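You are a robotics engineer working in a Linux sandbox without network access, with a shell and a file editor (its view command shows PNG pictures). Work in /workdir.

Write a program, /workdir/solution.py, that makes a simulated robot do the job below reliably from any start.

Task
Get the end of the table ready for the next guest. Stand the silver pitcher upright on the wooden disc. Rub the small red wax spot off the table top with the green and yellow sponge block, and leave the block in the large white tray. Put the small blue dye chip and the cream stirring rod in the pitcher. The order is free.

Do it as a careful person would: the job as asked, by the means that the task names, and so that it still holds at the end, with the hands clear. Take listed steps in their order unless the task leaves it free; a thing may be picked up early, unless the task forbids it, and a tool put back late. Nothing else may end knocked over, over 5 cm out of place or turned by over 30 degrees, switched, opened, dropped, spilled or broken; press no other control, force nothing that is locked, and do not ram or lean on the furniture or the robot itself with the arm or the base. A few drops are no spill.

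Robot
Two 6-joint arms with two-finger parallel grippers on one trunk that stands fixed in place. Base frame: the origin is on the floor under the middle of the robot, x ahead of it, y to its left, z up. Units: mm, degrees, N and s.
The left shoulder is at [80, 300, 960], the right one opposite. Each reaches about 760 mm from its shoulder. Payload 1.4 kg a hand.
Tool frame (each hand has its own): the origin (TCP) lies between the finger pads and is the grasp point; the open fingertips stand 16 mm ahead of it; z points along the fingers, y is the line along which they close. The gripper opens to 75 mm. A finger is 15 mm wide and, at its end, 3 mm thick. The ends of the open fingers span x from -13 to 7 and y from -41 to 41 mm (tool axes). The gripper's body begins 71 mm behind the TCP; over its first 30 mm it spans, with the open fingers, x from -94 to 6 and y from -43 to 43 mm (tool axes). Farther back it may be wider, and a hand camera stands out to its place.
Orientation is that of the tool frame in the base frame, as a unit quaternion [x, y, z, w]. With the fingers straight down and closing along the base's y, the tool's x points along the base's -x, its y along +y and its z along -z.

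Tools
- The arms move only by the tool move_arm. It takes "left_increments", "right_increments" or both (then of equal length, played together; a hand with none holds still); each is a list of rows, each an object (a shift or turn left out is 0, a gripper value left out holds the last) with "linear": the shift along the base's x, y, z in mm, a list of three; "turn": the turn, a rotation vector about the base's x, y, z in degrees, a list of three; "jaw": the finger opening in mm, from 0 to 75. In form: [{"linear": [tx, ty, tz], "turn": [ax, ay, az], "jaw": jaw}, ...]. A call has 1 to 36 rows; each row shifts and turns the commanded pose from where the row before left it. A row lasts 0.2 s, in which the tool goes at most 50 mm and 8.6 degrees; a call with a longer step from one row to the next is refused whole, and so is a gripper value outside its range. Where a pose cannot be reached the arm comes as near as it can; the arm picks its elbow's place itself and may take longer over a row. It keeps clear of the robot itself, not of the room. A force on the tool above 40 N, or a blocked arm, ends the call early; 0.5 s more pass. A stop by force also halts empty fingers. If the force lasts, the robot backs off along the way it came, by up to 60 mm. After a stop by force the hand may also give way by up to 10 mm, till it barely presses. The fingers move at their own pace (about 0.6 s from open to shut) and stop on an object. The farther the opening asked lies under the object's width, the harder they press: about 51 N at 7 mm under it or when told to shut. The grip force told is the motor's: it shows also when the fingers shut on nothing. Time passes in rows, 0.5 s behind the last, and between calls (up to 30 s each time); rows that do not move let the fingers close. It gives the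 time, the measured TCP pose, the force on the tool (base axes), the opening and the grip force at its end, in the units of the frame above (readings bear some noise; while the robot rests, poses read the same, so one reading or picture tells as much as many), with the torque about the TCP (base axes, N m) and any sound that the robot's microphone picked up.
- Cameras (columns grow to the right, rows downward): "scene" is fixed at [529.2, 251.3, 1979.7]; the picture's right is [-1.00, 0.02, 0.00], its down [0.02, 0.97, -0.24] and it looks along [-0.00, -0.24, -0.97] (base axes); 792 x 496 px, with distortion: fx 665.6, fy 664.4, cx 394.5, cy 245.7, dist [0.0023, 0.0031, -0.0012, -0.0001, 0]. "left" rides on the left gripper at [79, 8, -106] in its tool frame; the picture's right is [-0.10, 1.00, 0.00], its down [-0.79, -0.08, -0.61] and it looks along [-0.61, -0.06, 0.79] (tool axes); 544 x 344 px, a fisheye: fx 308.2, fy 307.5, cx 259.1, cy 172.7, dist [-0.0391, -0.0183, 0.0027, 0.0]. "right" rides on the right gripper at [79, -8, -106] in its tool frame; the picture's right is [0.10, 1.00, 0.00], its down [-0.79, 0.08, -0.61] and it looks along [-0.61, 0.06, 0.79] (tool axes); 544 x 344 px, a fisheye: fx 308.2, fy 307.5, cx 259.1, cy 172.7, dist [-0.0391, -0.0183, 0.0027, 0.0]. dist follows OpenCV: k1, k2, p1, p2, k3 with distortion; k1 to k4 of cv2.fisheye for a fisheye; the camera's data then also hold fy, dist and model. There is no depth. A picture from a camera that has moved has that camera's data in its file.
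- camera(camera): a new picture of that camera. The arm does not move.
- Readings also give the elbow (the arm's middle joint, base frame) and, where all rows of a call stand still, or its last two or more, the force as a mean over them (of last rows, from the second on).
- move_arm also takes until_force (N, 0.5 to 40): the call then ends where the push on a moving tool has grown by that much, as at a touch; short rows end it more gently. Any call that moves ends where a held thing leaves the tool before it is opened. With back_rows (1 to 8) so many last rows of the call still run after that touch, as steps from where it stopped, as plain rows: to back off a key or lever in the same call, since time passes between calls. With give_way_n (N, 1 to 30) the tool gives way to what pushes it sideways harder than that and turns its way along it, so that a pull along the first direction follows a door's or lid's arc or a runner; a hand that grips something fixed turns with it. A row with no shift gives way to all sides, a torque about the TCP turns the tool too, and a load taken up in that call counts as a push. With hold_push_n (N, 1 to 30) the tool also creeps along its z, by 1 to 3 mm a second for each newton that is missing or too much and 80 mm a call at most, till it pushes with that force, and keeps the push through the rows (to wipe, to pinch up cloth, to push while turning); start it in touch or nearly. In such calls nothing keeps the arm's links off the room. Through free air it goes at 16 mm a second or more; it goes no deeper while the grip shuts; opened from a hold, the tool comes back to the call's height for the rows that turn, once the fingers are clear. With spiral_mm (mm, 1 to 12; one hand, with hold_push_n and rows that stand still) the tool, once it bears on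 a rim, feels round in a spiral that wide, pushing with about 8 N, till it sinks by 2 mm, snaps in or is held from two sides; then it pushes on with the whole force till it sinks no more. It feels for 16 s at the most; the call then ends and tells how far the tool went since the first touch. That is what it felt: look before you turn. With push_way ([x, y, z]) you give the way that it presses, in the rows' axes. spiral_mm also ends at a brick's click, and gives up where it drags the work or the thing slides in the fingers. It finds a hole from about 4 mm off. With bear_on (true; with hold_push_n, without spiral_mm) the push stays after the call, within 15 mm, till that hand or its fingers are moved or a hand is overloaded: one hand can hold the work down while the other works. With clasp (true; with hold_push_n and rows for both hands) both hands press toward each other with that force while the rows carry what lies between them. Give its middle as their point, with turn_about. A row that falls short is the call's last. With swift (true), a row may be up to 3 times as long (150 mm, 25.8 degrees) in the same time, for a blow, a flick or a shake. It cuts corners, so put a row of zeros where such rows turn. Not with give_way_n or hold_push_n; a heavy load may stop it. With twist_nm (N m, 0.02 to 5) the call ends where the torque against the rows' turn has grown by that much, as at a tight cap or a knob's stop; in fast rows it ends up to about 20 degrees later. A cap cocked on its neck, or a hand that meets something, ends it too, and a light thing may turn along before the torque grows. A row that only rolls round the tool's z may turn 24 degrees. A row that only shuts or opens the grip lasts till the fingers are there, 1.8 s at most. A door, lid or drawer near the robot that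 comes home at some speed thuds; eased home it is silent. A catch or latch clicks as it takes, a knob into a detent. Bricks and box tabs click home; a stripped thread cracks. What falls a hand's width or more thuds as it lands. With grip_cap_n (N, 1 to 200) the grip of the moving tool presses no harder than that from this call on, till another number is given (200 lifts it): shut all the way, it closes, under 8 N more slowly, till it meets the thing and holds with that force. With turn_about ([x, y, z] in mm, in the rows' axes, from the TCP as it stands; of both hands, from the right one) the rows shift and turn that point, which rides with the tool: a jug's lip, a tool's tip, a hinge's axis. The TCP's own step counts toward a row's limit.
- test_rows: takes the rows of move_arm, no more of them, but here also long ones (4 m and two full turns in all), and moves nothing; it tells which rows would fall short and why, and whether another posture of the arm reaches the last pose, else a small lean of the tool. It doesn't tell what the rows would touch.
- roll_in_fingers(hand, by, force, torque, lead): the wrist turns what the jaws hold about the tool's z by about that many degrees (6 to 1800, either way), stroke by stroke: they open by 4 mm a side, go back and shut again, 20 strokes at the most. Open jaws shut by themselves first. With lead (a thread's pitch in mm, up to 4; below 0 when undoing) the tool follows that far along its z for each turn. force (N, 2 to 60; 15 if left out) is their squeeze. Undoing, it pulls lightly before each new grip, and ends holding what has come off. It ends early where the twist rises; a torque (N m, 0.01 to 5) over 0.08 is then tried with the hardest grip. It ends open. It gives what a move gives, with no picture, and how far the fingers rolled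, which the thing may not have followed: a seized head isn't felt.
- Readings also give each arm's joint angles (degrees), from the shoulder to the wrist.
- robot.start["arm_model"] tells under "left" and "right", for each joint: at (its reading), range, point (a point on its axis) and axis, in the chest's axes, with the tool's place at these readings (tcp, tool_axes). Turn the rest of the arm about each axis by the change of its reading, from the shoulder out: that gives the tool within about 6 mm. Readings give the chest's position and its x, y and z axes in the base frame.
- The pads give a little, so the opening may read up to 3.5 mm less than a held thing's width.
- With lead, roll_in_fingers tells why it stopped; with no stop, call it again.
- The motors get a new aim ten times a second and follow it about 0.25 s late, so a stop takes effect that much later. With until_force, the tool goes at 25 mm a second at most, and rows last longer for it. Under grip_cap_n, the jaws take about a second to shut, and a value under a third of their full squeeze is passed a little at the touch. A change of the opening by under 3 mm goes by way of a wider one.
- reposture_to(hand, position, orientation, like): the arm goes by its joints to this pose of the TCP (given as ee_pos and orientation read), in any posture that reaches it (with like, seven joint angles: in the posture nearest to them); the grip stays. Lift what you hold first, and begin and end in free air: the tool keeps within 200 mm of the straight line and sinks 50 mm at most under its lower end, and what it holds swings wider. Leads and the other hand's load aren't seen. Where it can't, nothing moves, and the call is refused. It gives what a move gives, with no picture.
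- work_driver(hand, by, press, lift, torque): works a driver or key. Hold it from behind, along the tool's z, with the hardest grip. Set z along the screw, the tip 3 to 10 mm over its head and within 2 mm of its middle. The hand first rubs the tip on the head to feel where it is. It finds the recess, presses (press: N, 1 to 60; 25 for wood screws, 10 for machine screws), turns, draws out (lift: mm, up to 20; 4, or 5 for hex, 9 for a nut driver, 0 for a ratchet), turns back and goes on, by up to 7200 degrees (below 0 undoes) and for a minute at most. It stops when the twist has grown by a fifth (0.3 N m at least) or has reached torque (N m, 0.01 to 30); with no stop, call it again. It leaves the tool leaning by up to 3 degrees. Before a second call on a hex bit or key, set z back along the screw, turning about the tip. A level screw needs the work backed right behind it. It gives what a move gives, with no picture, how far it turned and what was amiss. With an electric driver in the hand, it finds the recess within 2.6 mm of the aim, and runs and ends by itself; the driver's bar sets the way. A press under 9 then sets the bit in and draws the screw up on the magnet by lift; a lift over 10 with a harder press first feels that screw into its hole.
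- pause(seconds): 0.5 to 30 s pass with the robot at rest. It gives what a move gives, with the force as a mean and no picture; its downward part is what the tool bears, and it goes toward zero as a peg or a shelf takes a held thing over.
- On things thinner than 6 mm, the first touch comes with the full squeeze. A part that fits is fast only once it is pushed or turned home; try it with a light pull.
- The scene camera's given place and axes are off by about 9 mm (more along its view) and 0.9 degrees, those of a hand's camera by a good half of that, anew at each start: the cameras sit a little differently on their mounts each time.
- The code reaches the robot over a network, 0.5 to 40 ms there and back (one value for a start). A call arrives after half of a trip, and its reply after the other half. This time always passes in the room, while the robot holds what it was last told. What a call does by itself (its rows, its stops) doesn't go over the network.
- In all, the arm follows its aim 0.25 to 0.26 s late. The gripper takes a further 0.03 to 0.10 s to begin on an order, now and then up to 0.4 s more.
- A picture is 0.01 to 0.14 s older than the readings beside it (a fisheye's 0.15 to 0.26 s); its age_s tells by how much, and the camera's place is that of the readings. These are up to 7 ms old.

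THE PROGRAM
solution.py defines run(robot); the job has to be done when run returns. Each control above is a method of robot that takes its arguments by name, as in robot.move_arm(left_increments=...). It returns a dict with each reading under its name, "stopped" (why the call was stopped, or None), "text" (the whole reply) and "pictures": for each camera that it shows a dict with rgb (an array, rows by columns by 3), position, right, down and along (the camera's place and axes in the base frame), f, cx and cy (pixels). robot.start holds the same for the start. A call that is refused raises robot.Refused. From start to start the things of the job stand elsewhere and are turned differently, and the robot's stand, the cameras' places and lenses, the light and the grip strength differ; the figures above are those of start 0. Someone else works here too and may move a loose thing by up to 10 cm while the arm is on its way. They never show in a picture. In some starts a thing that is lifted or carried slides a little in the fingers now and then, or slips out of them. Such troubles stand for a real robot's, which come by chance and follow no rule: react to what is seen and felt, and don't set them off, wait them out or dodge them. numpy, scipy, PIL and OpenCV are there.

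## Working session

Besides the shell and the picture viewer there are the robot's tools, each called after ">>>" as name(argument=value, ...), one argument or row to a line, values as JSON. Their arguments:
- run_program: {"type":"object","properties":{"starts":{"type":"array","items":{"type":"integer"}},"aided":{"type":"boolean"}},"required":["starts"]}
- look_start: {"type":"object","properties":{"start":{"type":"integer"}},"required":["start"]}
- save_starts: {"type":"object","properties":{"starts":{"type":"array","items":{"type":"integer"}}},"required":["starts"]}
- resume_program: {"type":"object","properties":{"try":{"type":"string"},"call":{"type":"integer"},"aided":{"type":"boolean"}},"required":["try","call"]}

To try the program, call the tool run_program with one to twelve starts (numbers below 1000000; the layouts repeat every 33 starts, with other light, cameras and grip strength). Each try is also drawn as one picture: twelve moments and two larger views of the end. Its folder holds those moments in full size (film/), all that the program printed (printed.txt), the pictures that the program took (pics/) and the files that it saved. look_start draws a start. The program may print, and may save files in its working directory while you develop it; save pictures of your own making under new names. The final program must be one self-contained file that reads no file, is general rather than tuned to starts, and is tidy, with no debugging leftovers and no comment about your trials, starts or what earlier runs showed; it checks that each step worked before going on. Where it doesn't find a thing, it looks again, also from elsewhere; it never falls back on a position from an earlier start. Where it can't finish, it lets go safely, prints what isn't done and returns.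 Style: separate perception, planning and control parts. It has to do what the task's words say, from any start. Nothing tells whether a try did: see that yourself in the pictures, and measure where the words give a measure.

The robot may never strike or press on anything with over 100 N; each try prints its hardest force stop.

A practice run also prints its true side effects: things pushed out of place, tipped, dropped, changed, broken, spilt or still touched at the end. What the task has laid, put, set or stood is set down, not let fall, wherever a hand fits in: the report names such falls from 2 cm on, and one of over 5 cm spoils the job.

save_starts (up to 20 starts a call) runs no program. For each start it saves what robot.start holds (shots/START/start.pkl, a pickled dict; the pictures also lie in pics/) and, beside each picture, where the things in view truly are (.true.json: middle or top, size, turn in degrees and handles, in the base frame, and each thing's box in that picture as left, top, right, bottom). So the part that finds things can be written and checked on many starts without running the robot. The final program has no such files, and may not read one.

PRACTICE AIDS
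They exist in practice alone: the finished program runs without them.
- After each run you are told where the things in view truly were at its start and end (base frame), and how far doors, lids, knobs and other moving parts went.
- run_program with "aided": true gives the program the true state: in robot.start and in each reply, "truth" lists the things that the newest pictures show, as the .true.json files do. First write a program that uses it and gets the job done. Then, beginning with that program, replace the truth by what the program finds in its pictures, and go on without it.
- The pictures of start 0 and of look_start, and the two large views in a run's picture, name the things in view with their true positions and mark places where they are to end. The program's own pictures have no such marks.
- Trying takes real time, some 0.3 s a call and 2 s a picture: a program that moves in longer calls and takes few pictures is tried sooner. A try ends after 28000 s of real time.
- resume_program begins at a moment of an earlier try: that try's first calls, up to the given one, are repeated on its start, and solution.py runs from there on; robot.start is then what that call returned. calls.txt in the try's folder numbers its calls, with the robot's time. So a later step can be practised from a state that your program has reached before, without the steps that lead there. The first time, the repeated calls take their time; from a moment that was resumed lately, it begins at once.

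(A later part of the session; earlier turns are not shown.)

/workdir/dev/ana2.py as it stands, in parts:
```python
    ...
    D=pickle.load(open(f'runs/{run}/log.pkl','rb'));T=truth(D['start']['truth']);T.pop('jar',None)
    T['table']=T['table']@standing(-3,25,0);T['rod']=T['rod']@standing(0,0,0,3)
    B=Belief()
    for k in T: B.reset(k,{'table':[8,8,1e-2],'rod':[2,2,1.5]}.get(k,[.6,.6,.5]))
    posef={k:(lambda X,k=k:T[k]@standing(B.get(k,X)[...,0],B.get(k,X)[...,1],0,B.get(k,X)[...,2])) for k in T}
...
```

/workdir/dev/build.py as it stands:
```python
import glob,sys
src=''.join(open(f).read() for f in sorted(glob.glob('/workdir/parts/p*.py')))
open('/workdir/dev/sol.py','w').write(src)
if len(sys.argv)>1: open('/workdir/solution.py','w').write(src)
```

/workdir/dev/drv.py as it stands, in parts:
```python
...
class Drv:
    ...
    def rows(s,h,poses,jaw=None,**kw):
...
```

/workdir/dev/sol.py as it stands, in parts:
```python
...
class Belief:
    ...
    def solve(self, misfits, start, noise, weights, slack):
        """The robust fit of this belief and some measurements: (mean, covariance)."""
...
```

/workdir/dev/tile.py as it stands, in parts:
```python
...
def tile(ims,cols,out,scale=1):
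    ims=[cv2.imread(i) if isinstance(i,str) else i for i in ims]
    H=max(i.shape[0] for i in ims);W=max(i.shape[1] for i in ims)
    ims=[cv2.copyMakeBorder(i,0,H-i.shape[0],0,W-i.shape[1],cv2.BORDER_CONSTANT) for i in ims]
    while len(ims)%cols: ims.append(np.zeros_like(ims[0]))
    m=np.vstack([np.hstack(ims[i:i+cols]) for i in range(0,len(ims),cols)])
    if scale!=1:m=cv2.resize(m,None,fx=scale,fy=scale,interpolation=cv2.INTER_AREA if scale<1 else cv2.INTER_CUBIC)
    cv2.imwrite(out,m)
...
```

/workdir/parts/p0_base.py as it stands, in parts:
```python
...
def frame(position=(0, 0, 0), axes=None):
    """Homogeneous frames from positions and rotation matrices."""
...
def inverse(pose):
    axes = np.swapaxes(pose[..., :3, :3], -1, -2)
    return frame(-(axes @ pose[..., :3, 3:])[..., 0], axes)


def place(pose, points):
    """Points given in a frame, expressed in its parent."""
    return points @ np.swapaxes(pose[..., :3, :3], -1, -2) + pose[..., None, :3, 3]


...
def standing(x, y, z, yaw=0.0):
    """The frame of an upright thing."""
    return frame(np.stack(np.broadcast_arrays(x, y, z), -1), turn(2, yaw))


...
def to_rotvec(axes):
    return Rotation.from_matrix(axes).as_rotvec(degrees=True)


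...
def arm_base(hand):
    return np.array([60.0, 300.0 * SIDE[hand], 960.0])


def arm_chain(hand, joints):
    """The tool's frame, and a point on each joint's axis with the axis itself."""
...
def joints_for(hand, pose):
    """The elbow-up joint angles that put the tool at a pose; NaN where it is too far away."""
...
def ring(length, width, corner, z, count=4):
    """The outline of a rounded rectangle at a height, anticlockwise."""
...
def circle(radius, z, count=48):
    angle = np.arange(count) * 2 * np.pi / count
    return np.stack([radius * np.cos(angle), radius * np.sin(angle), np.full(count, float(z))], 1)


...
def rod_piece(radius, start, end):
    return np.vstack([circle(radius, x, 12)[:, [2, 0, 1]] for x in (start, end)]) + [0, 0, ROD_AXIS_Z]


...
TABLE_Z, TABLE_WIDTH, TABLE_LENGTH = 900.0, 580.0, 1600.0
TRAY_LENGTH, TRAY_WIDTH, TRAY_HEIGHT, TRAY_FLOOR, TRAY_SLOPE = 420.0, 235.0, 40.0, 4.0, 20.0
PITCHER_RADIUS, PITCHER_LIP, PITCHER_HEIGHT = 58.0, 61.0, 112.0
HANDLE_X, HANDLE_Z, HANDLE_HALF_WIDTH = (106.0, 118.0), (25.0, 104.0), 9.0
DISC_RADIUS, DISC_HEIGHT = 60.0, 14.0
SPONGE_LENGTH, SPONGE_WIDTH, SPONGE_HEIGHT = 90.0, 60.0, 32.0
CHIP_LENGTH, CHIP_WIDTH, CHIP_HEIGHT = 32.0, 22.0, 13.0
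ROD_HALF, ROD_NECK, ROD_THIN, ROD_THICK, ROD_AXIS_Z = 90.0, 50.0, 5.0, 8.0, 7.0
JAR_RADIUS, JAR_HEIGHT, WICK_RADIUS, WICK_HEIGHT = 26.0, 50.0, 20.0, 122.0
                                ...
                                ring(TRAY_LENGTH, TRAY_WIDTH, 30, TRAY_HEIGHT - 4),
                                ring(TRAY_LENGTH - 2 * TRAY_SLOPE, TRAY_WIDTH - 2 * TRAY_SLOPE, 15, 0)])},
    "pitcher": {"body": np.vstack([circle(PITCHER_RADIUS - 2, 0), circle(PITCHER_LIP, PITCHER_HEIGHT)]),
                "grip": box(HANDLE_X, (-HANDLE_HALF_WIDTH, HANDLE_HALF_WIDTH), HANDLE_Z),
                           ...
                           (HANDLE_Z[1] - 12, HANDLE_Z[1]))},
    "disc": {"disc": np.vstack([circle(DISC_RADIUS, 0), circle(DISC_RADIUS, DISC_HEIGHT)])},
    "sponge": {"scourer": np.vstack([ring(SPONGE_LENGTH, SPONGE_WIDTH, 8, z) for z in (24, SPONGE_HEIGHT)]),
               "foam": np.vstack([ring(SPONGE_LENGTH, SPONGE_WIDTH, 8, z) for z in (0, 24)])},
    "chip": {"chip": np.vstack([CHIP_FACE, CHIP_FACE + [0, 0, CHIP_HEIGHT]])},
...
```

View /workdir/view/t.png

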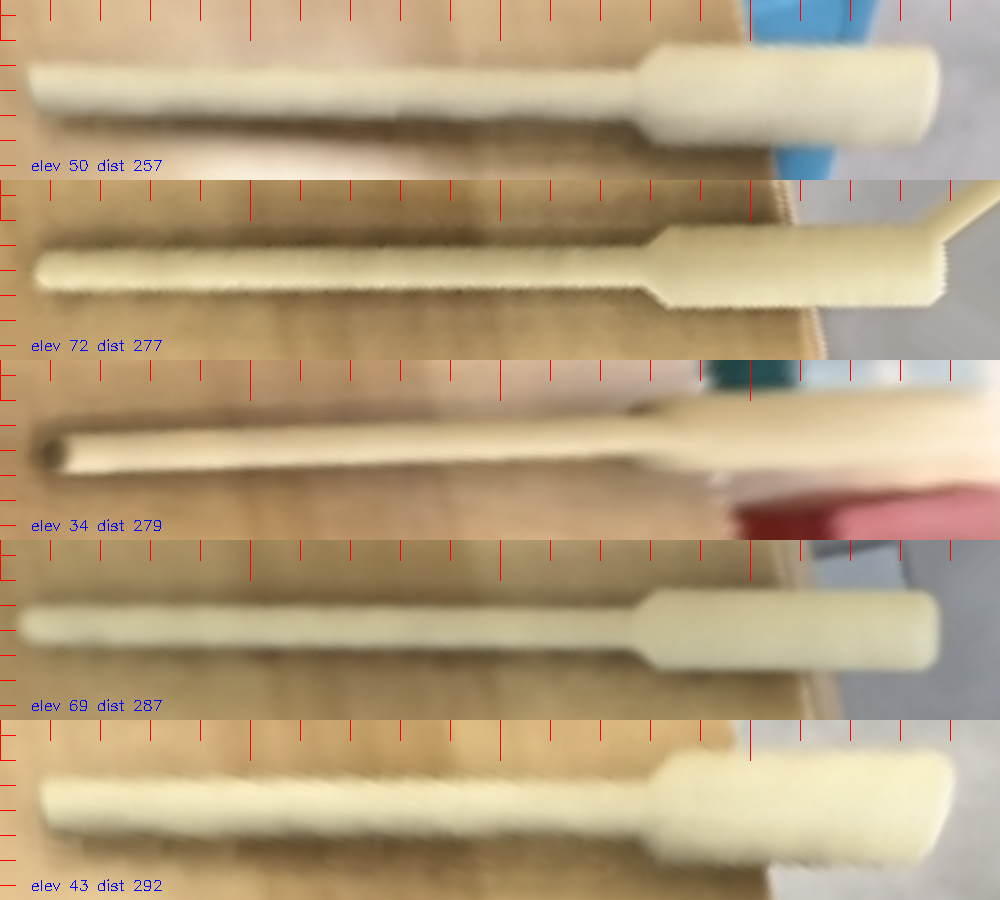

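```bash
cd /workdir; python3 - <<'E'
s=open('parts/p0_base.py').read()
s=s.replace('''    return np.vstack([circle(radius, x, 12)[:, [2, 0, 1]] for x in (start, end)]) + [0, 0, ROD_AXIS_Z]''',
'''    return np.vstack([circle(radius, x, 12)[:, [2, 0, 1]] + [0, 0, ROD_AXIS_Z + ROD_SLOPE * x] for x in (start, end)])''')
s=s.replace('ROD_HALF, ROD_NECK, ROD_THIN, ROD_THICK, ROD_AXIS_Z = 90.0, 50.0, 5.0, 8.0, 7.0','ROD_HALF, ROD_NECK, ROD_THIN, ROD_THICK, ROD_AXIS_Z, ROD_SLOPE = 90.0, 33.0, 4.0, 8.0, 7.0, 0.033')
s=s.replace('40.0, 4.0, 20.0','40.0, 4.0, 17.0')
s=s.replace('58.0, 61.0, 112.0','59.0, 61.7, 112.0').replace('circle(PITCHER_RADIUS - 2, 0)','circle(PITCHER_RADIUS - 1, 3)')
s=s.replace('(106.0, 118.0), (25.0, 104.0), 9.0','(106.5, 117.5), (24.0, 102.0), 8.5')
s=s.replace('32.0, 22.0, 13.0','30.0, 20.5, 11.5')
s=s.replace('ring(SPONGE_LENGTH, SPONGE_WIDTH, 8, z) for z in (24, SPONGE_HEIGHT)','ring(SPONGE_LENGTH + 1, SPONGE_WIDTH + 1, 7, z) for z in (25, SPONGE_HEIGHT)').replace('for z in (0, 24)]','for z in (0, 25)]')
s=s.replace('np.vstack([circle(DISC_RADIUS, 0), circle','np.vstack([circle(DISC_RADIUS, 2), circle')
s=s.replace('2 * TRAY_SLOPE, 15, 0)','2 * TRAY_SLOPE, 15, 1)')
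open('parts/p0_base.py','w').write(s)
s=open('dev/ana2.py').read()
s=s.replace("standing(-3,25,0);T['rod']=T['rod']@standing(0,0,0,3)","standing(0,25,0);T['rod']=T['rod']@standing(0,0,0,1.5)").replace("'table':[8,8,1e-2],'rod':[2,2,1.5]","'table':[2,2,1e-2],'rod':[1,1,1]")
open('dev/ana2.py','w').write(s)
E
python3 dev/build.py; python3 dev/ana2.py 007_start5 007_start9 007_start12 007_start18 005_start0 | grep -v mount; python3 dev/shape.py
cat > dev/errm.py <<'E'
from ana import *
runs='007_start5 007_start9 007_start12 007_start18 005_start0'.split()
def jac(h,q,T):
    _,pts,ax=arm_chain(h,q);R=T[:3,:3]
    return np.vstack([(np.cross(ax,T[:3,3]-pts)*np.pi/180@R).T,(ax@R).T])
def torque(h,q):
    T,pts,ax=arm_chain(h,q)
    ms=[(1.3,(pts[1]+pts[2])/2,1),(.9,(pts[2]+pts[3])/2,2),(.45,(pts[3]+pts[4])/2,3),(.35,pts[4],4),(.6,place(T,np.array([[-40,0,-90.]]))[0],5)]
    t=np.zeros(6)
    for m,c,j in ms: t[:j+1]+=(np.cross(c-pts[:j+1],[0,0,-9.81*m])*ax[:j+1]).sum(1)/1000
    return t
D=[]
for i,run in enumerate(runs):
    prev={}
    for r in pickle.load(open(f'runs/{run}/rows.pkl','rb')):
        h=r['h'];q=joints_for(h,r['tr']);d=inverse(r['tr'])@r['tt'];y=np.r_[d[:3,3],to_rotvec(d[:3,:3])]
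        dirn=np.sign(q-prev[h]) if h in prev else np.zeros(6);prev[h]=q
        if r['good']>.55: D.append(dict(g=2*i+(h=='left'),h=h,q=q,y=y,J=jac(h,q,r['tr']),t=torque(h,q),dirn=dirn,C=r['cov'],T=r['tr'],lag=joints_for(h,frame(*r['cmd']))-q))
G=10
def fitm(shared,per,name,show=False):
    A=[];Y=[];W=[]
    for d in D:
        S=np.hstack([np.zeros((6,0))]+[f(d) for f in shared]);P=np.hstack([f(d) for f,s in per]);n=P.shape[1]
        row=np.zeros((6,S.shape[1]+G*n));row[:,:S.shape[1]]=S;row[:,S.shape[1]+d['g']*n:][:,:n]=P
        A.append(row);Y.append(d['y']);W.append(np.linalg.cholesky(np.linalg.inv(d['C']+np.diag([1,1,1,.2,.2,.2])**2)).T)
    A=np.array(A);Y=np.array(Y);W=np.array(W);ns=S.shape[1]
    pr=np.r_[np.full(ns,1e-2),np.tile(1/np.concatenate([s for f,s in per])**2,G)]
    w=np.ones(len(D))
    for it in range(10):
        a=(W@A*w[:,None,None]).reshape(-1,A.shape[2]);y=((W@Y[...,None])[...,0]*w[:,None]).ravel()
        Hh=a.T@a+np.diag(pr);x=np.linalg.solve(Hh,a.T@y);r=Y-A@x;chi=((W@r[...,None])**2).sum((1,2));w=1/np.sqrt(1+chi/15)
    print(name,'median chi2 %.1f'%np.median(chi),'rms',1.48*np.median(abs(r),0));
    np.set_printoptions(precision=2)
    if ns:print('   shared',x[:ns],'\n   sd    ',np.sqrt(np.diag(np.linalg.inv(Hh)))[:ns])
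    if show:print(x[ns:].reshape(G,-1))
    return r
off=(lambda d:d['J'],np.full(6,2.));mt=(lambda d:np.eye(6),np.array([1,1,1,.5,.5,.5]))
def base(d):
    R=d['T'][:3,:3];return np.vstack([R.T,0*R])
def baser(d):
    R=d['T'][:3,:3];return np.vstack([(np.cross(np.eye(3),d['T'][:3,3]-arm_base(d['h']))*np.pi/180@R).T,R.T])
sag=lambda d:(d['J']*d['t'])[:,1:];bl=lambda d:d['J']*d['dirn'];gs=lambda d:(d['J']*np.tanh(d['t']/[1,.5,.5,.1,.1,.02]))[:,1:]
if __name__=='__main__':
  print(len(D))
  fitm([],[(lambda d:np.eye(6),np.full(6,1e-3))],'none')
  fitm([],[off],'off');fitm([],[off,mt],'off+mount')
  fitm([sag],[off,mt],'sag');fitm([bl],[off,mt],'backlash');fitm([gs],[off,mt],'gsign');fitm([sag,gs,bl],[off,mt],'all',True)
  fitm([sag,gs,bl],[off,mt,(base,np.full(3,4.)),(baser,np.full(3,.5))],'all+base')
  fitm([sag,gs,bl],[off,mt,(lambda d:d['J']*(d['q']-[30,10,90,50,90,0])/57,np.full(6,1.))],'all+scale')
E
python3 dev/errm.py
```

```text
scene [-0.5 -5.  -6.3  0.4  0.5  0.4] [1.  0.9 0. ] [0.2 0.2 0.1]
{'pitcher': array([-1.1, -0.2, -0.1]), 'disc': array([ 1. ,  0.4, -0. ]), 'sponge': array([ 0.1, -0.7,  0.1]), 'tray': array([ 1. , -0.9, -0.4]), 'chip': array([ 0.3,  0.3, -0.1]), 'rod': array([0.6, 0.2, 0. ]), 'table': array([0. , 1.2, 0. ])}
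scene [-1.2  3.8 -3.2 -0.2  0.5  1.5] [ 1.  -0.5 -0. ] [ 0.5  0.4 -0. ]
{'pitcher': array([-1.2, -0.1, -0.6]), 'disc': array([ 0.6, -0.1, -0. ]), 'sponge': array([-0.2, -0.4,  0.1]), 'tray': array([-0. , -1.1,  0. ]), 'chip': array([ 0.1,  0.2, -0. ]), 'rod': array([1.4, 0.8, 0.1]), 'table': array([-0.2,  0.6, -0. ])}
scene [ 9.5  4.  10.  -0.5  1.4  0.2] [ 1.3 -1.2 -0. ] [0.4 0.3 0. ]
{'pitcher': array([-0.7,  0.6, -0.3]), 'disc': array([0.2, 0.1, 0. ]), 'sponge': array([ 0.3, -0.4,  0.2]), 'tray': array([ 0.3, -0.8,  0.6]), 'chip': array([ 0.1, -0.6, -0.1]), 'rod': array([1.3, 0.1, 0. ]), 'table': array([1.6, 0.8, 0. ])}
scene [ 3.  -0.1 -1.1  0.4 -0.2 -0.5] [ 1.6 -0.4  0. ] [ 0.2 -0.2  0. ]
{'pitcher': array([ 0.2, -0.3,  0.1]), 'disc': array([ 1., -0.,  0.]), 'sponge': array([ 0.7, -1. , -0. ]), 'tray': array([-0.3,  1.5, -0.1]), 'chip': array([-0.1, -0.6, -0.4]), 'rod': array([ 0.3, -0.4, -0.1]), 'table': array([ 2.2, -0.7, -0. ])}
scene [ -4.1  -8.4 -16.6   0.7  -0.5   0.4] [ 1.1  0.9 -0. ] [ 0.  -0.3 -0.2]
{'pitcher': array([ 0.2,  0.7, -0.7]), 'disc': array([0.5, 0.5, 0. ]), 'sponge': array([ 0.2, -0.4, -0.2]), 'tray': array([1.1, 0.6, 1.3]), 'chip': array([-0.4, -0.8,  0.1]), 'rod': array([ 0.5, -0.3, -0.1]), 'table': array([0.7, 2.2, 0. ])}
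('bar', 0) 275 [ 0.  -1.7 -0.5 -0. ] rms 0.33 -> 0.27
('bar', 1) 204 [ 0.  -0.3 -2.4 -0. ] rms 2.38 -> 1.09
('body', 0) 479 [1.4 0.6] rms 0.96 -> 0.44
('body', 1) 920 [0.5 0.5] rms 0.74 -> 0.59
('chip', 0) 1384 [-0.1 -0.2  0.2] rms 0.38 -> 0.32
('chip', 1) 1487 [ 0.  -0.   0.1] rms 0.31 -> 0.30
('disc', 0) 1101 [0.3 1.4] rms 0.75 -> 0.83
('disc', 1) 1585 [-0.1 -0.2] rms 0.31 -> 0.29
('grip', 0) 845 [-0.5  0.  -1.4 -0. ] rms 0.49 -> 0.35
('grip', 1) 481 [-0.4 -0.2 -0.  -0.1] rms 0.41 -> 0.32
('knob', 0) 499 [-0.1  0.2  0.3] rms 0.32 -> 0.32
('knob', 1) 224 [-0.1 -0.3 -0.2] rms 0.36 -> 0.34
('scourer', 0) 712 [0.7 0.6 0.8] rms 0.35 -> 0.25
('scourer', 1) 863 [ 0.3  0.8 -0.7] rms 0.34 -> 0.33
('shaft', 0) 1214 [-0.1  0.  -0.6] rms 0.22 -> 0.22
('shaft', 1) 769 [-0.  -0.1 -0.2] rms 0.20 -> 0.19
('table', 1) 4989 [ 0.1  0.1 -0.3] rms 0.35 -> 0.33
('tray', 0) 1721 [1.4 0.5 0.7] rms 0.61 -> 0.58
('tray', 1) 990 [1.6 0.8 0.6] rms 0.96 -> 0.74
131
none median chi2 226.1 rms [3.  4.6 5.1 1.6 1.8 2.9]
off median chi2 24.6 rms [2.12 2.49 2.25 0.49 0.5  0.69]
off+mount median chi2 18.5 rms [1.82 2.11 2.12 0.43 0.38 0.71]
sag median chi2 15.6 rms [1.75 2.09 2.3  0.4  0.42 0.48]
   shared [ 0.06  0.14  0.98  1.5  33.44] 
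   sd     [0.01 0.07 0.16 0.22 2.63]
backlash median chi2 12.9 rms [1.82 1.68 1.92 0.3  0.4  0.47]
   shared [-0.19 -0.07 -0.11 -0.25 -0.26 -0.5 ] 
   sd     [0.02 0.02 0.03 0.03 0.03 0.03]
gsign median chi2 15.5 rms [1.8  2.25 2.17 0.36 0.44 0.51]
   shared [-0.38  0.34  0.71  0.23  0.85] 
   sd     [0.59 0.64 0.59 0.04 0.06]
all median chi2 12.1 rms [1.84 1.6  1.99 0.32 0.4  0.45]
   shared [ 0.08  0.09  0.88  1.01  1.93 -0.76 -0.23 -0.14  0.15  0.23 -0.2  -0.13 -0.11 -0.2  -0.16 -0.44] 
   sd     [0.01 0.09 0.17 0.82 9.76 0.6  0.79 0.61 0.14 0.23 0.02 0.03 0.03 0.03 0.03 0.03]
[[ 0.88 -3.07  2.9  -4.54 -0.13  2.98  2.1   0.25 -1.67  0.33 -0.3   0.14]
 [ 0.42  1.19 -1.12  1.45  1.53 -1.42 -0.7  -0.08  0.97 -0.24 -0.3   0.1 ]
 [ 0.71 -1.01  0.6  -1.57  1.55  2.5   1.22  0.75 -1.73 -0.45 -0.55  0.01]
 [-0.47 -0.1  -0.21  0.37 -1.    1.95 -0.01  0.19 -0.58  0.17  0.18 -0.16]
 [ 0.37 -0.41  0.04 -0.8   0.55 -0.95  0.78 -0.48 -0.79 -0.07  0.08  0.03]
 [-0.5  -0.28 -0.07 -0.37 -0.68  4.92  0.53 -0.58 -1.39  0.16 -0.46 -0.2 ]
 [ 0.51 -1.75  2.39 -2.72  0.87  1.12 -0.63  1.16 -1.05  0.48  0.61 -0.15]
 [ 0.68 -0.21 -0.22  0.25  2.38  1.8   0.67 -0.27 -0.6  -0.09  0.32 -0.06]
 [-0.86  0.66 -0.79  0.32 -1.96 -2.85  0.11  0.01 -0.15 -0.19 -0.19 -0.18]
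 [-0.54  2.58 -3.53  3.66  0.93  1.7  -0.41 -1.06  0.52 -0.06 -0.3   0.1 ]]
all+base median chi2 8.3 rms [1.34 1.03 1.58 0.31 0.36 0.43]
   shared [ 0.06  0.02  0.92  1.23  2.39 -0.42  0.23 -0.42  0.12  0.21 -0.22 -0.1  -0.1  -0.18 -0.18 -0.43] 
   sd     [0.01 0.09 0.17 0.85 9.74 0.62 0.85 0.61 0.14 0.23 0.02 0.02 0.03 0.03 0.03 0.03]
all+scale median chi2 8.5 rms [1.38 1.36 1.69 0.31 0.36 0.36]
   shared [ 0.05  0.2   0.71 -0.15  0.7  -0.97 -0.76 -0.13  0.15  0.19 -0.23 -0.11 -0.09 -0.17 -0.2  -0.45] 
   sd     [0.04 0.15 0.23 1.26 9.77 0.65 0.98 0.63 0.16 0.27 0.02 0.03 0.03 0.03 0.03 0.03]
```

```bash
cd /workdir; ls; ls parts dev runs; wc -l parts/* dev/*.py; cat parts/p0_base.py
```

```text
dev
parts
pics
runs
shots
solution.py
start0
view
dev:
__pycache__
ana.py
ana2.py
build.py
drv.py
errm.py
fing.py
fing2.py
fs.py
geo0.py
kin.py
kin0.py
mont.py
ortho.py
prof.py
rodv.py
sh.pkl
shape.py
sol.py
tdet.py
tile.py

parts:
p0_base.py
p1_see.py
p2_fit.py

runs:
003_start0
004_start0
005_start0
006_start0
007_start12
007_start18
007_start5
007_start9
  233 parts/p0_base.py
  305 parts/p1_see.py
  177 parts/p2_fit.py
   55 dev/ana.py
   37 dev/ana2.py
    4 dev/build.py
   41 dev/drv.py
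   49 dev/errm.py
   15 dev/fing.py
   14 dev/fing2.py
   12 dev/fs.py
   25 dev/geo0.py
   41 dev/kin.py
   23 dev/kin0.py
   14 dev/mont.py
   29 dev/ortho.py
   20 dev/prof.py
   13 dev/rodv.py
   39 dev/shape.py
  715 dev/sol.py
   34 dev/tdet.py
   10 dev/tile.py
 1905 total
"""Gets the end of the table ready for the next guest.

The wax spot is rubbed off with the sponge, the sponge is left in the tray, the dye chip and the
stirring rod go into the pitcher, and the pitcher is stood on the wooden disc.

Parts: geometry, perception, planning, control, and the job itself.  Units are mm, degrees and N.
"""
import itertools

import cv2
import numpy as np
from scipy.spatial import ConvexHull
from scipy.spatial.transform import Rotation

# ======================================================================================
# Geometry: frames, the arms and the shapes of the things
# ======================================================================================

UP = np.array([0.0, 0.0, 1.0])
SIDE = {"left": 1, "right": -1}


def turn(axis, degrees):
    """Rotation matrices about the x, y or z axis (0, 1, 2); degrees may be an array."""
    angle = np.radians(np.asarray(degrees, float))
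    i, j = (axis + 1) % 3, (axis + 2) % 3
    matrix = np.zeros(angle.shape + (3, 3))
    matrix[..., axis, axis] = 1
    matrix[..., i, i] = matrix[..., j, j] = np.cos(angle)
    matrix[..., j, i] = np.sin(angle)
    matrix[..., i, j] = -np.sin(angle)
    return matrix


def frame(position=(0, 0, 0), axes=None):
    """Homogeneous frames from positions and rotation matrices."""
    position = np.asarray(position, float)
    axes = np.eye(3) if axes is None else np.asarray(axes, float)
    result = np.zeros(np.broadcast_shapes(position.shape[:-1], axes.shape[:-2]) + (4, 4))
    result[..., :3, :3], result[..., :3, 3], result[..., 3, 3] = axes, position, 1
    return result


def inverse(pose):
    axes = np.swapaxes(pose[..., :3, :3], -1, -2)
    return frame(-(axes @ pose[..., :3, 3:])[..., 0], axes)


def place(pose, points):
    """Points given in a frame, expressed in its parent."""
    return points @ np.swapaxes(pose[..., :3, :3], -1, -2) + pose[..., None, :3, 3]


def shifted(pose, shift):
    result = np.array(pose, float)
    result[..., :3, 3] += shift
    return result


def standing(x, y, z, yaw=0.0):
    """The frame of an upright thing."""
    return frame(np.stack(np.broadcast_arrays(x, y, z), -1), turn(2, yaw))


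def heading(vector):
    return np.degrees(np.arctan2(vector[..., 1], vector[..., 0]))


def yaw_of(pose):
    return heading(pose[..., :3, 0])


def wrap(degrees):
    return (degrees + 180) % 360 - 180


def unit(vector):
    return vector / (np.linalg.norm(vector, axis=-1, keepdims=True) + 1e-12)


def from_rotvec(degrees):
    return Rotation.from_rotvec(degrees, degrees=True).as_matrix()


def to_rotvec(axes):
    return Rotation.from_matrix(axes).as_rotvec(degrees=True)


def flat_distance(a, b):
    return np.linalg.norm(a[..., :2, 3] - b[..., :2, 3], axis=-1)


UPPER_ARM = np.array([0.0, 0.0, 264.0])
FOREARM = np.array([245.0, 0.0, 60.0])
WRIST_DROP = 74.0
WRIST_TO_TCP = np.array([44.0, 0.0, 166.3])
FINGERS_DOWN = np.diag([-1.0, 1.0, -1.0])
JOINT_LOW = np.array([-148.0, -88.0, 2.0, -88.0, 2.0, -118.0])
JOINT_HIGH = np.array([173.0, 118.0, 175.0, 88.0, 178.0, 118.0])
STRAIGHT_ELBOW = np.degrees(np.arctan2(FOREARM[2], FOREARM[0]))
FULL_OPENING = 75.0
FINGERTIP = 16.0


def arm_base(hand):
    return np.array([60.0, 300.0 * SIDE[hand], 960.0])


def arm_chain(hand, joints):
    """The tool's frame, and a point on each joint's axis with the axis itself."""
    q, s = np.asarray(joints, float), SIDE[hand]
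    axes = turn(2, -s * q[..., 0])
    pitch_axis = axes[..., 1]
    shoulder = arm_base(hand) + 20.0 * axes[..., 0]
    axes = axes @ turn(1, q[..., 1])
    elbow = shoulder + axes @ UPPER_ARM
    axes = axes @ turn(1, q[..., 2] - 90)
    knuckle = elbow + axes @ FOREARM
    axes = axes @ turn(1, q[..., 3] - 90)
    wrist = knuckle - WRIST_DROP * axes[..., 2]
    swing_axis = s * axes[..., 0]
    axes = axes @ turn(0, s * (q[..., 4] - 90)) @ turn(2, s * q[..., 5]) @ FINGERS_DOWN
    points = np.stack([arm_base(hand) + 0 * wrist, shoulder, elbow, knuckle, wrist, wrist], -2)
    spin = np.stack([-s * UP + 0 * wrist, pitch_axis, pitch_axis, pitch_axis, swing_axis, -s * axes[..., 2]], -2)
    return frame(wrist + axes @ WRIST_TO_TCP, axes), points, spin


def tool_pose(hand, joints):
    return arm_chain(hand, joints)[0]


def joints_for(hand, pose):
    """The elbow-up joint angles that put the tool at a pose; NaN where it is too far away."""
    s, axes = SIDE[hand], pose[..., :3, :3]
    wrist = pose[..., :3, 3] - axes @ WRIST_TO_TCP - arm_base(hand)
    yaw = heading(wrist)
    m = turn(2, -yaw) @ axes @ FINGERS_DOWN
    pitch = np.arctan2(m[..., 0, 2], m[..., 2, 2])
    swing = np.degrees(np.arcsin(np.clip(-m[..., 1, 2], -1, 1)))
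    roll = np.degrees(np.arctan2(m[..., 1, 0], m[..., 1, 1]))
    out = np.hypot(wrist[..., 0], wrist[..., 1]) - 20.0 + WRIST_DROP * np.sin(pitch)
    up = wrist[..., 2] + WRIST_DROP * np.cos(pitch)
    a, b = np.linalg.norm(UPPER_ARM), np.linalg.norm(FOREARM)
    cosine = (out ** 2 + up ** 2 - a * a - b * b) / (2 * a * b)
    bend = np.arccos(np.where(np.abs(cosine) <= 1, cosine, np.nan))
    shoulder = np.degrees(np.arctan2(out, up) - np.arctan2(b * np.sin(bend), a + b * np.cos(bend)))
    elbow = np.degrees(bend) + STRAIGHT_ELBOW
    return np.stack([-s * yaw, shoulder, elbow, np.degrees(pitch) - shoulder - elbow + 180,
                     90 + s * swing, s * roll], -1)


def aimed_tool(hand, position, pitch, roll=0.0, swing=0.0):
    """A tool pose whose fingers lean outward, away from the arm's base, by pitch."""
    position = np.asarray(position, float)
    axes = turn(2, heading(position - arm_base(hand))) @ turn(1, -np.asarray(pitch)) @ turn(0, swing)
    return frame(position, axes @ turn(2, roll) @ FINGERS_DOWN)


def ring(length, width, corner, z, count=4):
    """The outline of a rounded rectangle at a height, anticlockwise."""
    points = []
    for quarter, (sx, sy) in enumerate([(1, 1), (-1, 1), (-1, -1), (1, -1)]):
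        for angle in (quarter + np.linspace(0, 1, count)) * np.pi / 2:
            points.append([sx * (length / 2 - corner) + corner * np.cos(angle),
                           sy * (width / 2 - corner) + corner * np.sin(angle), z])
    return np.array(points)


def circle(radius, z, count=48):
    angle = np.arange(count) * 2 * np.pi / count
    return np.stack([radius * np.cos(angle), radius * np.sin(angle), np.full(count, float(z))], 1)


def box(xs, ys, zs):
    return np.array(list(itertools.product(xs, ys, zs)), float)


def rod_piece(radius, start, end):
    return np.vstack([circle(radius, x, 12)[:, [2, 0, 1]] + [0, 0, ROD_AXIS_Z + ROD_SLOPE * x] for x in (start, end)])


# Each thing's frame lies under its middle, on what it stands on.  The table's is the middle of its near
# edge with x along its length; x points to the pitcher's handle and to the rod's thick end.
TABLE_Z, TABLE_WIDTH, TABLE_LENGTH = 900.0, 580.0, 1600.0
TRAY_LENGTH, TRAY_WIDTH, TRAY_HEIGHT, TRAY_FLOOR, TRAY_SLOPE = 420.0, 235.0, 40.0, 4.0, 17.0
PITCHER_RADIUS, PITCHER_LIP, PITCHER_HEIGHT = 59.0, 61.7, 112.0
HANDLE_X, HANDLE_Z, HANDLE_HALF_WIDTH = (106.5, 117.5), (24.0, 102.0), 8.5
DISC_RADIUS, DISC_HEIGHT = 60.0, 14.0
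SPONGE_LENGTH, SPONGE_WIDTH, SPONGE_HEIGHT = 90.0, 60.0, 32.0
CHIP_LENGTH, CHIP_WIDTH, CHIP_HEIGHT = 30.0, 20.5, 11.5
ROD_HALF, ROD_NECK, ROD_THIN, ROD_THICK, ROD_AXIS_Z, ROD_SLOPE = 90.0, 33.0, 4.0, 8.0, 7.0, 0.033
JAR_RADIUS, JAR_HEIGHT, WICK_RADIUS, WICK_HEIGHT = 26.0, 50.0, 20.0, 122.0

CHIP_FACE = np.array([[1, 0, 0], [0, 1, 0], [-1, 0, 0], [0, -1, 0]]) * [CHIP_LENGTH / 2, CHIP_WIDTH / 2, 0]

# The convex pieces of each thing, as their corner points.
PIECES = {
    "table": {"table": box((0, TABLE_LENGTH), (-TABLE_WIDTH / 2, TABLE_WIDTH / 2), (0,))},
    "tray": {"tray": np.vstack([ring(TRAY_LENGTH, TRAY_WIDTH, 30, TRAY_HEIGHT),
                                ring(TRAY_LENGTH, TRAY_WIDTH, 30, TRAY_HEIGHT - 4),
                                ring(TRAY_LENGTH - 2 * TRAY_SLOPE, TRAY_WIDTH - 2 * TRAY_SLOPE, 15, 1)])},
    "pitcher": {"body": np.vstack([circle(PITCHER_RADIUS - 1, 3), circle(PITCHER_LIP, PITCHER_HEIGHT)]),
                "grip": box(HANDLE_X, (-HANDLE_HALF_WIDTH, HANDLE_HALF_WIDTH), HANDLE_Z),
                "bar": box((PITCHER_RADIUS, HANDLE_X[1]), (-HANDLE_HALF_WIDTH, HANDLE_HALF_WIDTH),
                           (HANDLE_Z[1] - 12, HANDLE_Z[1]))},
    "disc": {"disc": np.vstack([circle(DISC_RADIUS, 2), circle(DISC_RADIUS, DISC_HEIGHT)])},
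    "sponge": {"scourer": np.vstack([ring(SPONGE_LENGTH + 1, SPONGE_WIDTH + 1, 7, z) for z in (25, SPONGE_HEIGHT)]),
               "foam": np.vstack([ring(SPONGE_LENGTH, SPONGE_WIDTH, 8, z) for z in (0, 25)])},
    "chip": {"chip": np.vstack([CHIP_FACE, CHIP_FACE + [0, 0, CHIP_HEIGHT]])},
    "rod": {"shaft": rod_piece(ROD_THIN, -ROD_HALF, ROD_NECK), "knob": rod_piece(ROD_THICK, ROD_NECK, ROD_HALF)},
    "jar": {"jar": np.vstack([circle(JAR_RADIUS, 0, 16), circle(JAR_RADIUS, JAR_HEIGHT, 16)])},
}

# A finger's sections along the tool's z: how far it reaches toward -x, and how thick it is.
FINGER_Z = np.array([16.0, 8.0, 0.0, -10.0, -20.0, -30.0, -40.0, -50.0, -65.0])
FINGER_BACK = np.array([-9.0, -15.0, -22.0, -31.0, -40.0, -51.0, -67.0, -96.0, -97.0])
FINGER_THICKNESS = np.array([3.0, 4.5, 6.0, 8.0, 12.0, 16.0, 20.0, 25.0, 26.0])
FINGER_FRONT = 6.0


def finger_points(opening, side):
    """Points on one finger's surface, in the tool's frame."""
    points = []
    for z, back, thickness in zip(FINGER_Z, FINGER_BACK, FINGER_THICKNESS):
        for x in np.linspace(back, FINGER_FRONT, int((FINGER_FRONT - back) / 20) + 2):
            points += [[x, side * opening / 2, z], [x, side * (opening / 2 + thickness), z]]
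    return np.array(points)


PALM = box(np.linspace(-94, 6, 5), (-47, -24, 0, 24, 47), (-68, -88))
MOTORS = np.vstack([circle(radius, z, 8) + [-44, 0, 0] for radius, z in ((30, -110), (34, -140), (38, -180))])
CAMERA_ARM = np.vstack([box((10, 30, 50), (0,), (-113,)), box((70, 102), (-20, 20), (-114,)),
                        box((86,), (-20, 20), (-98, -130))])
```

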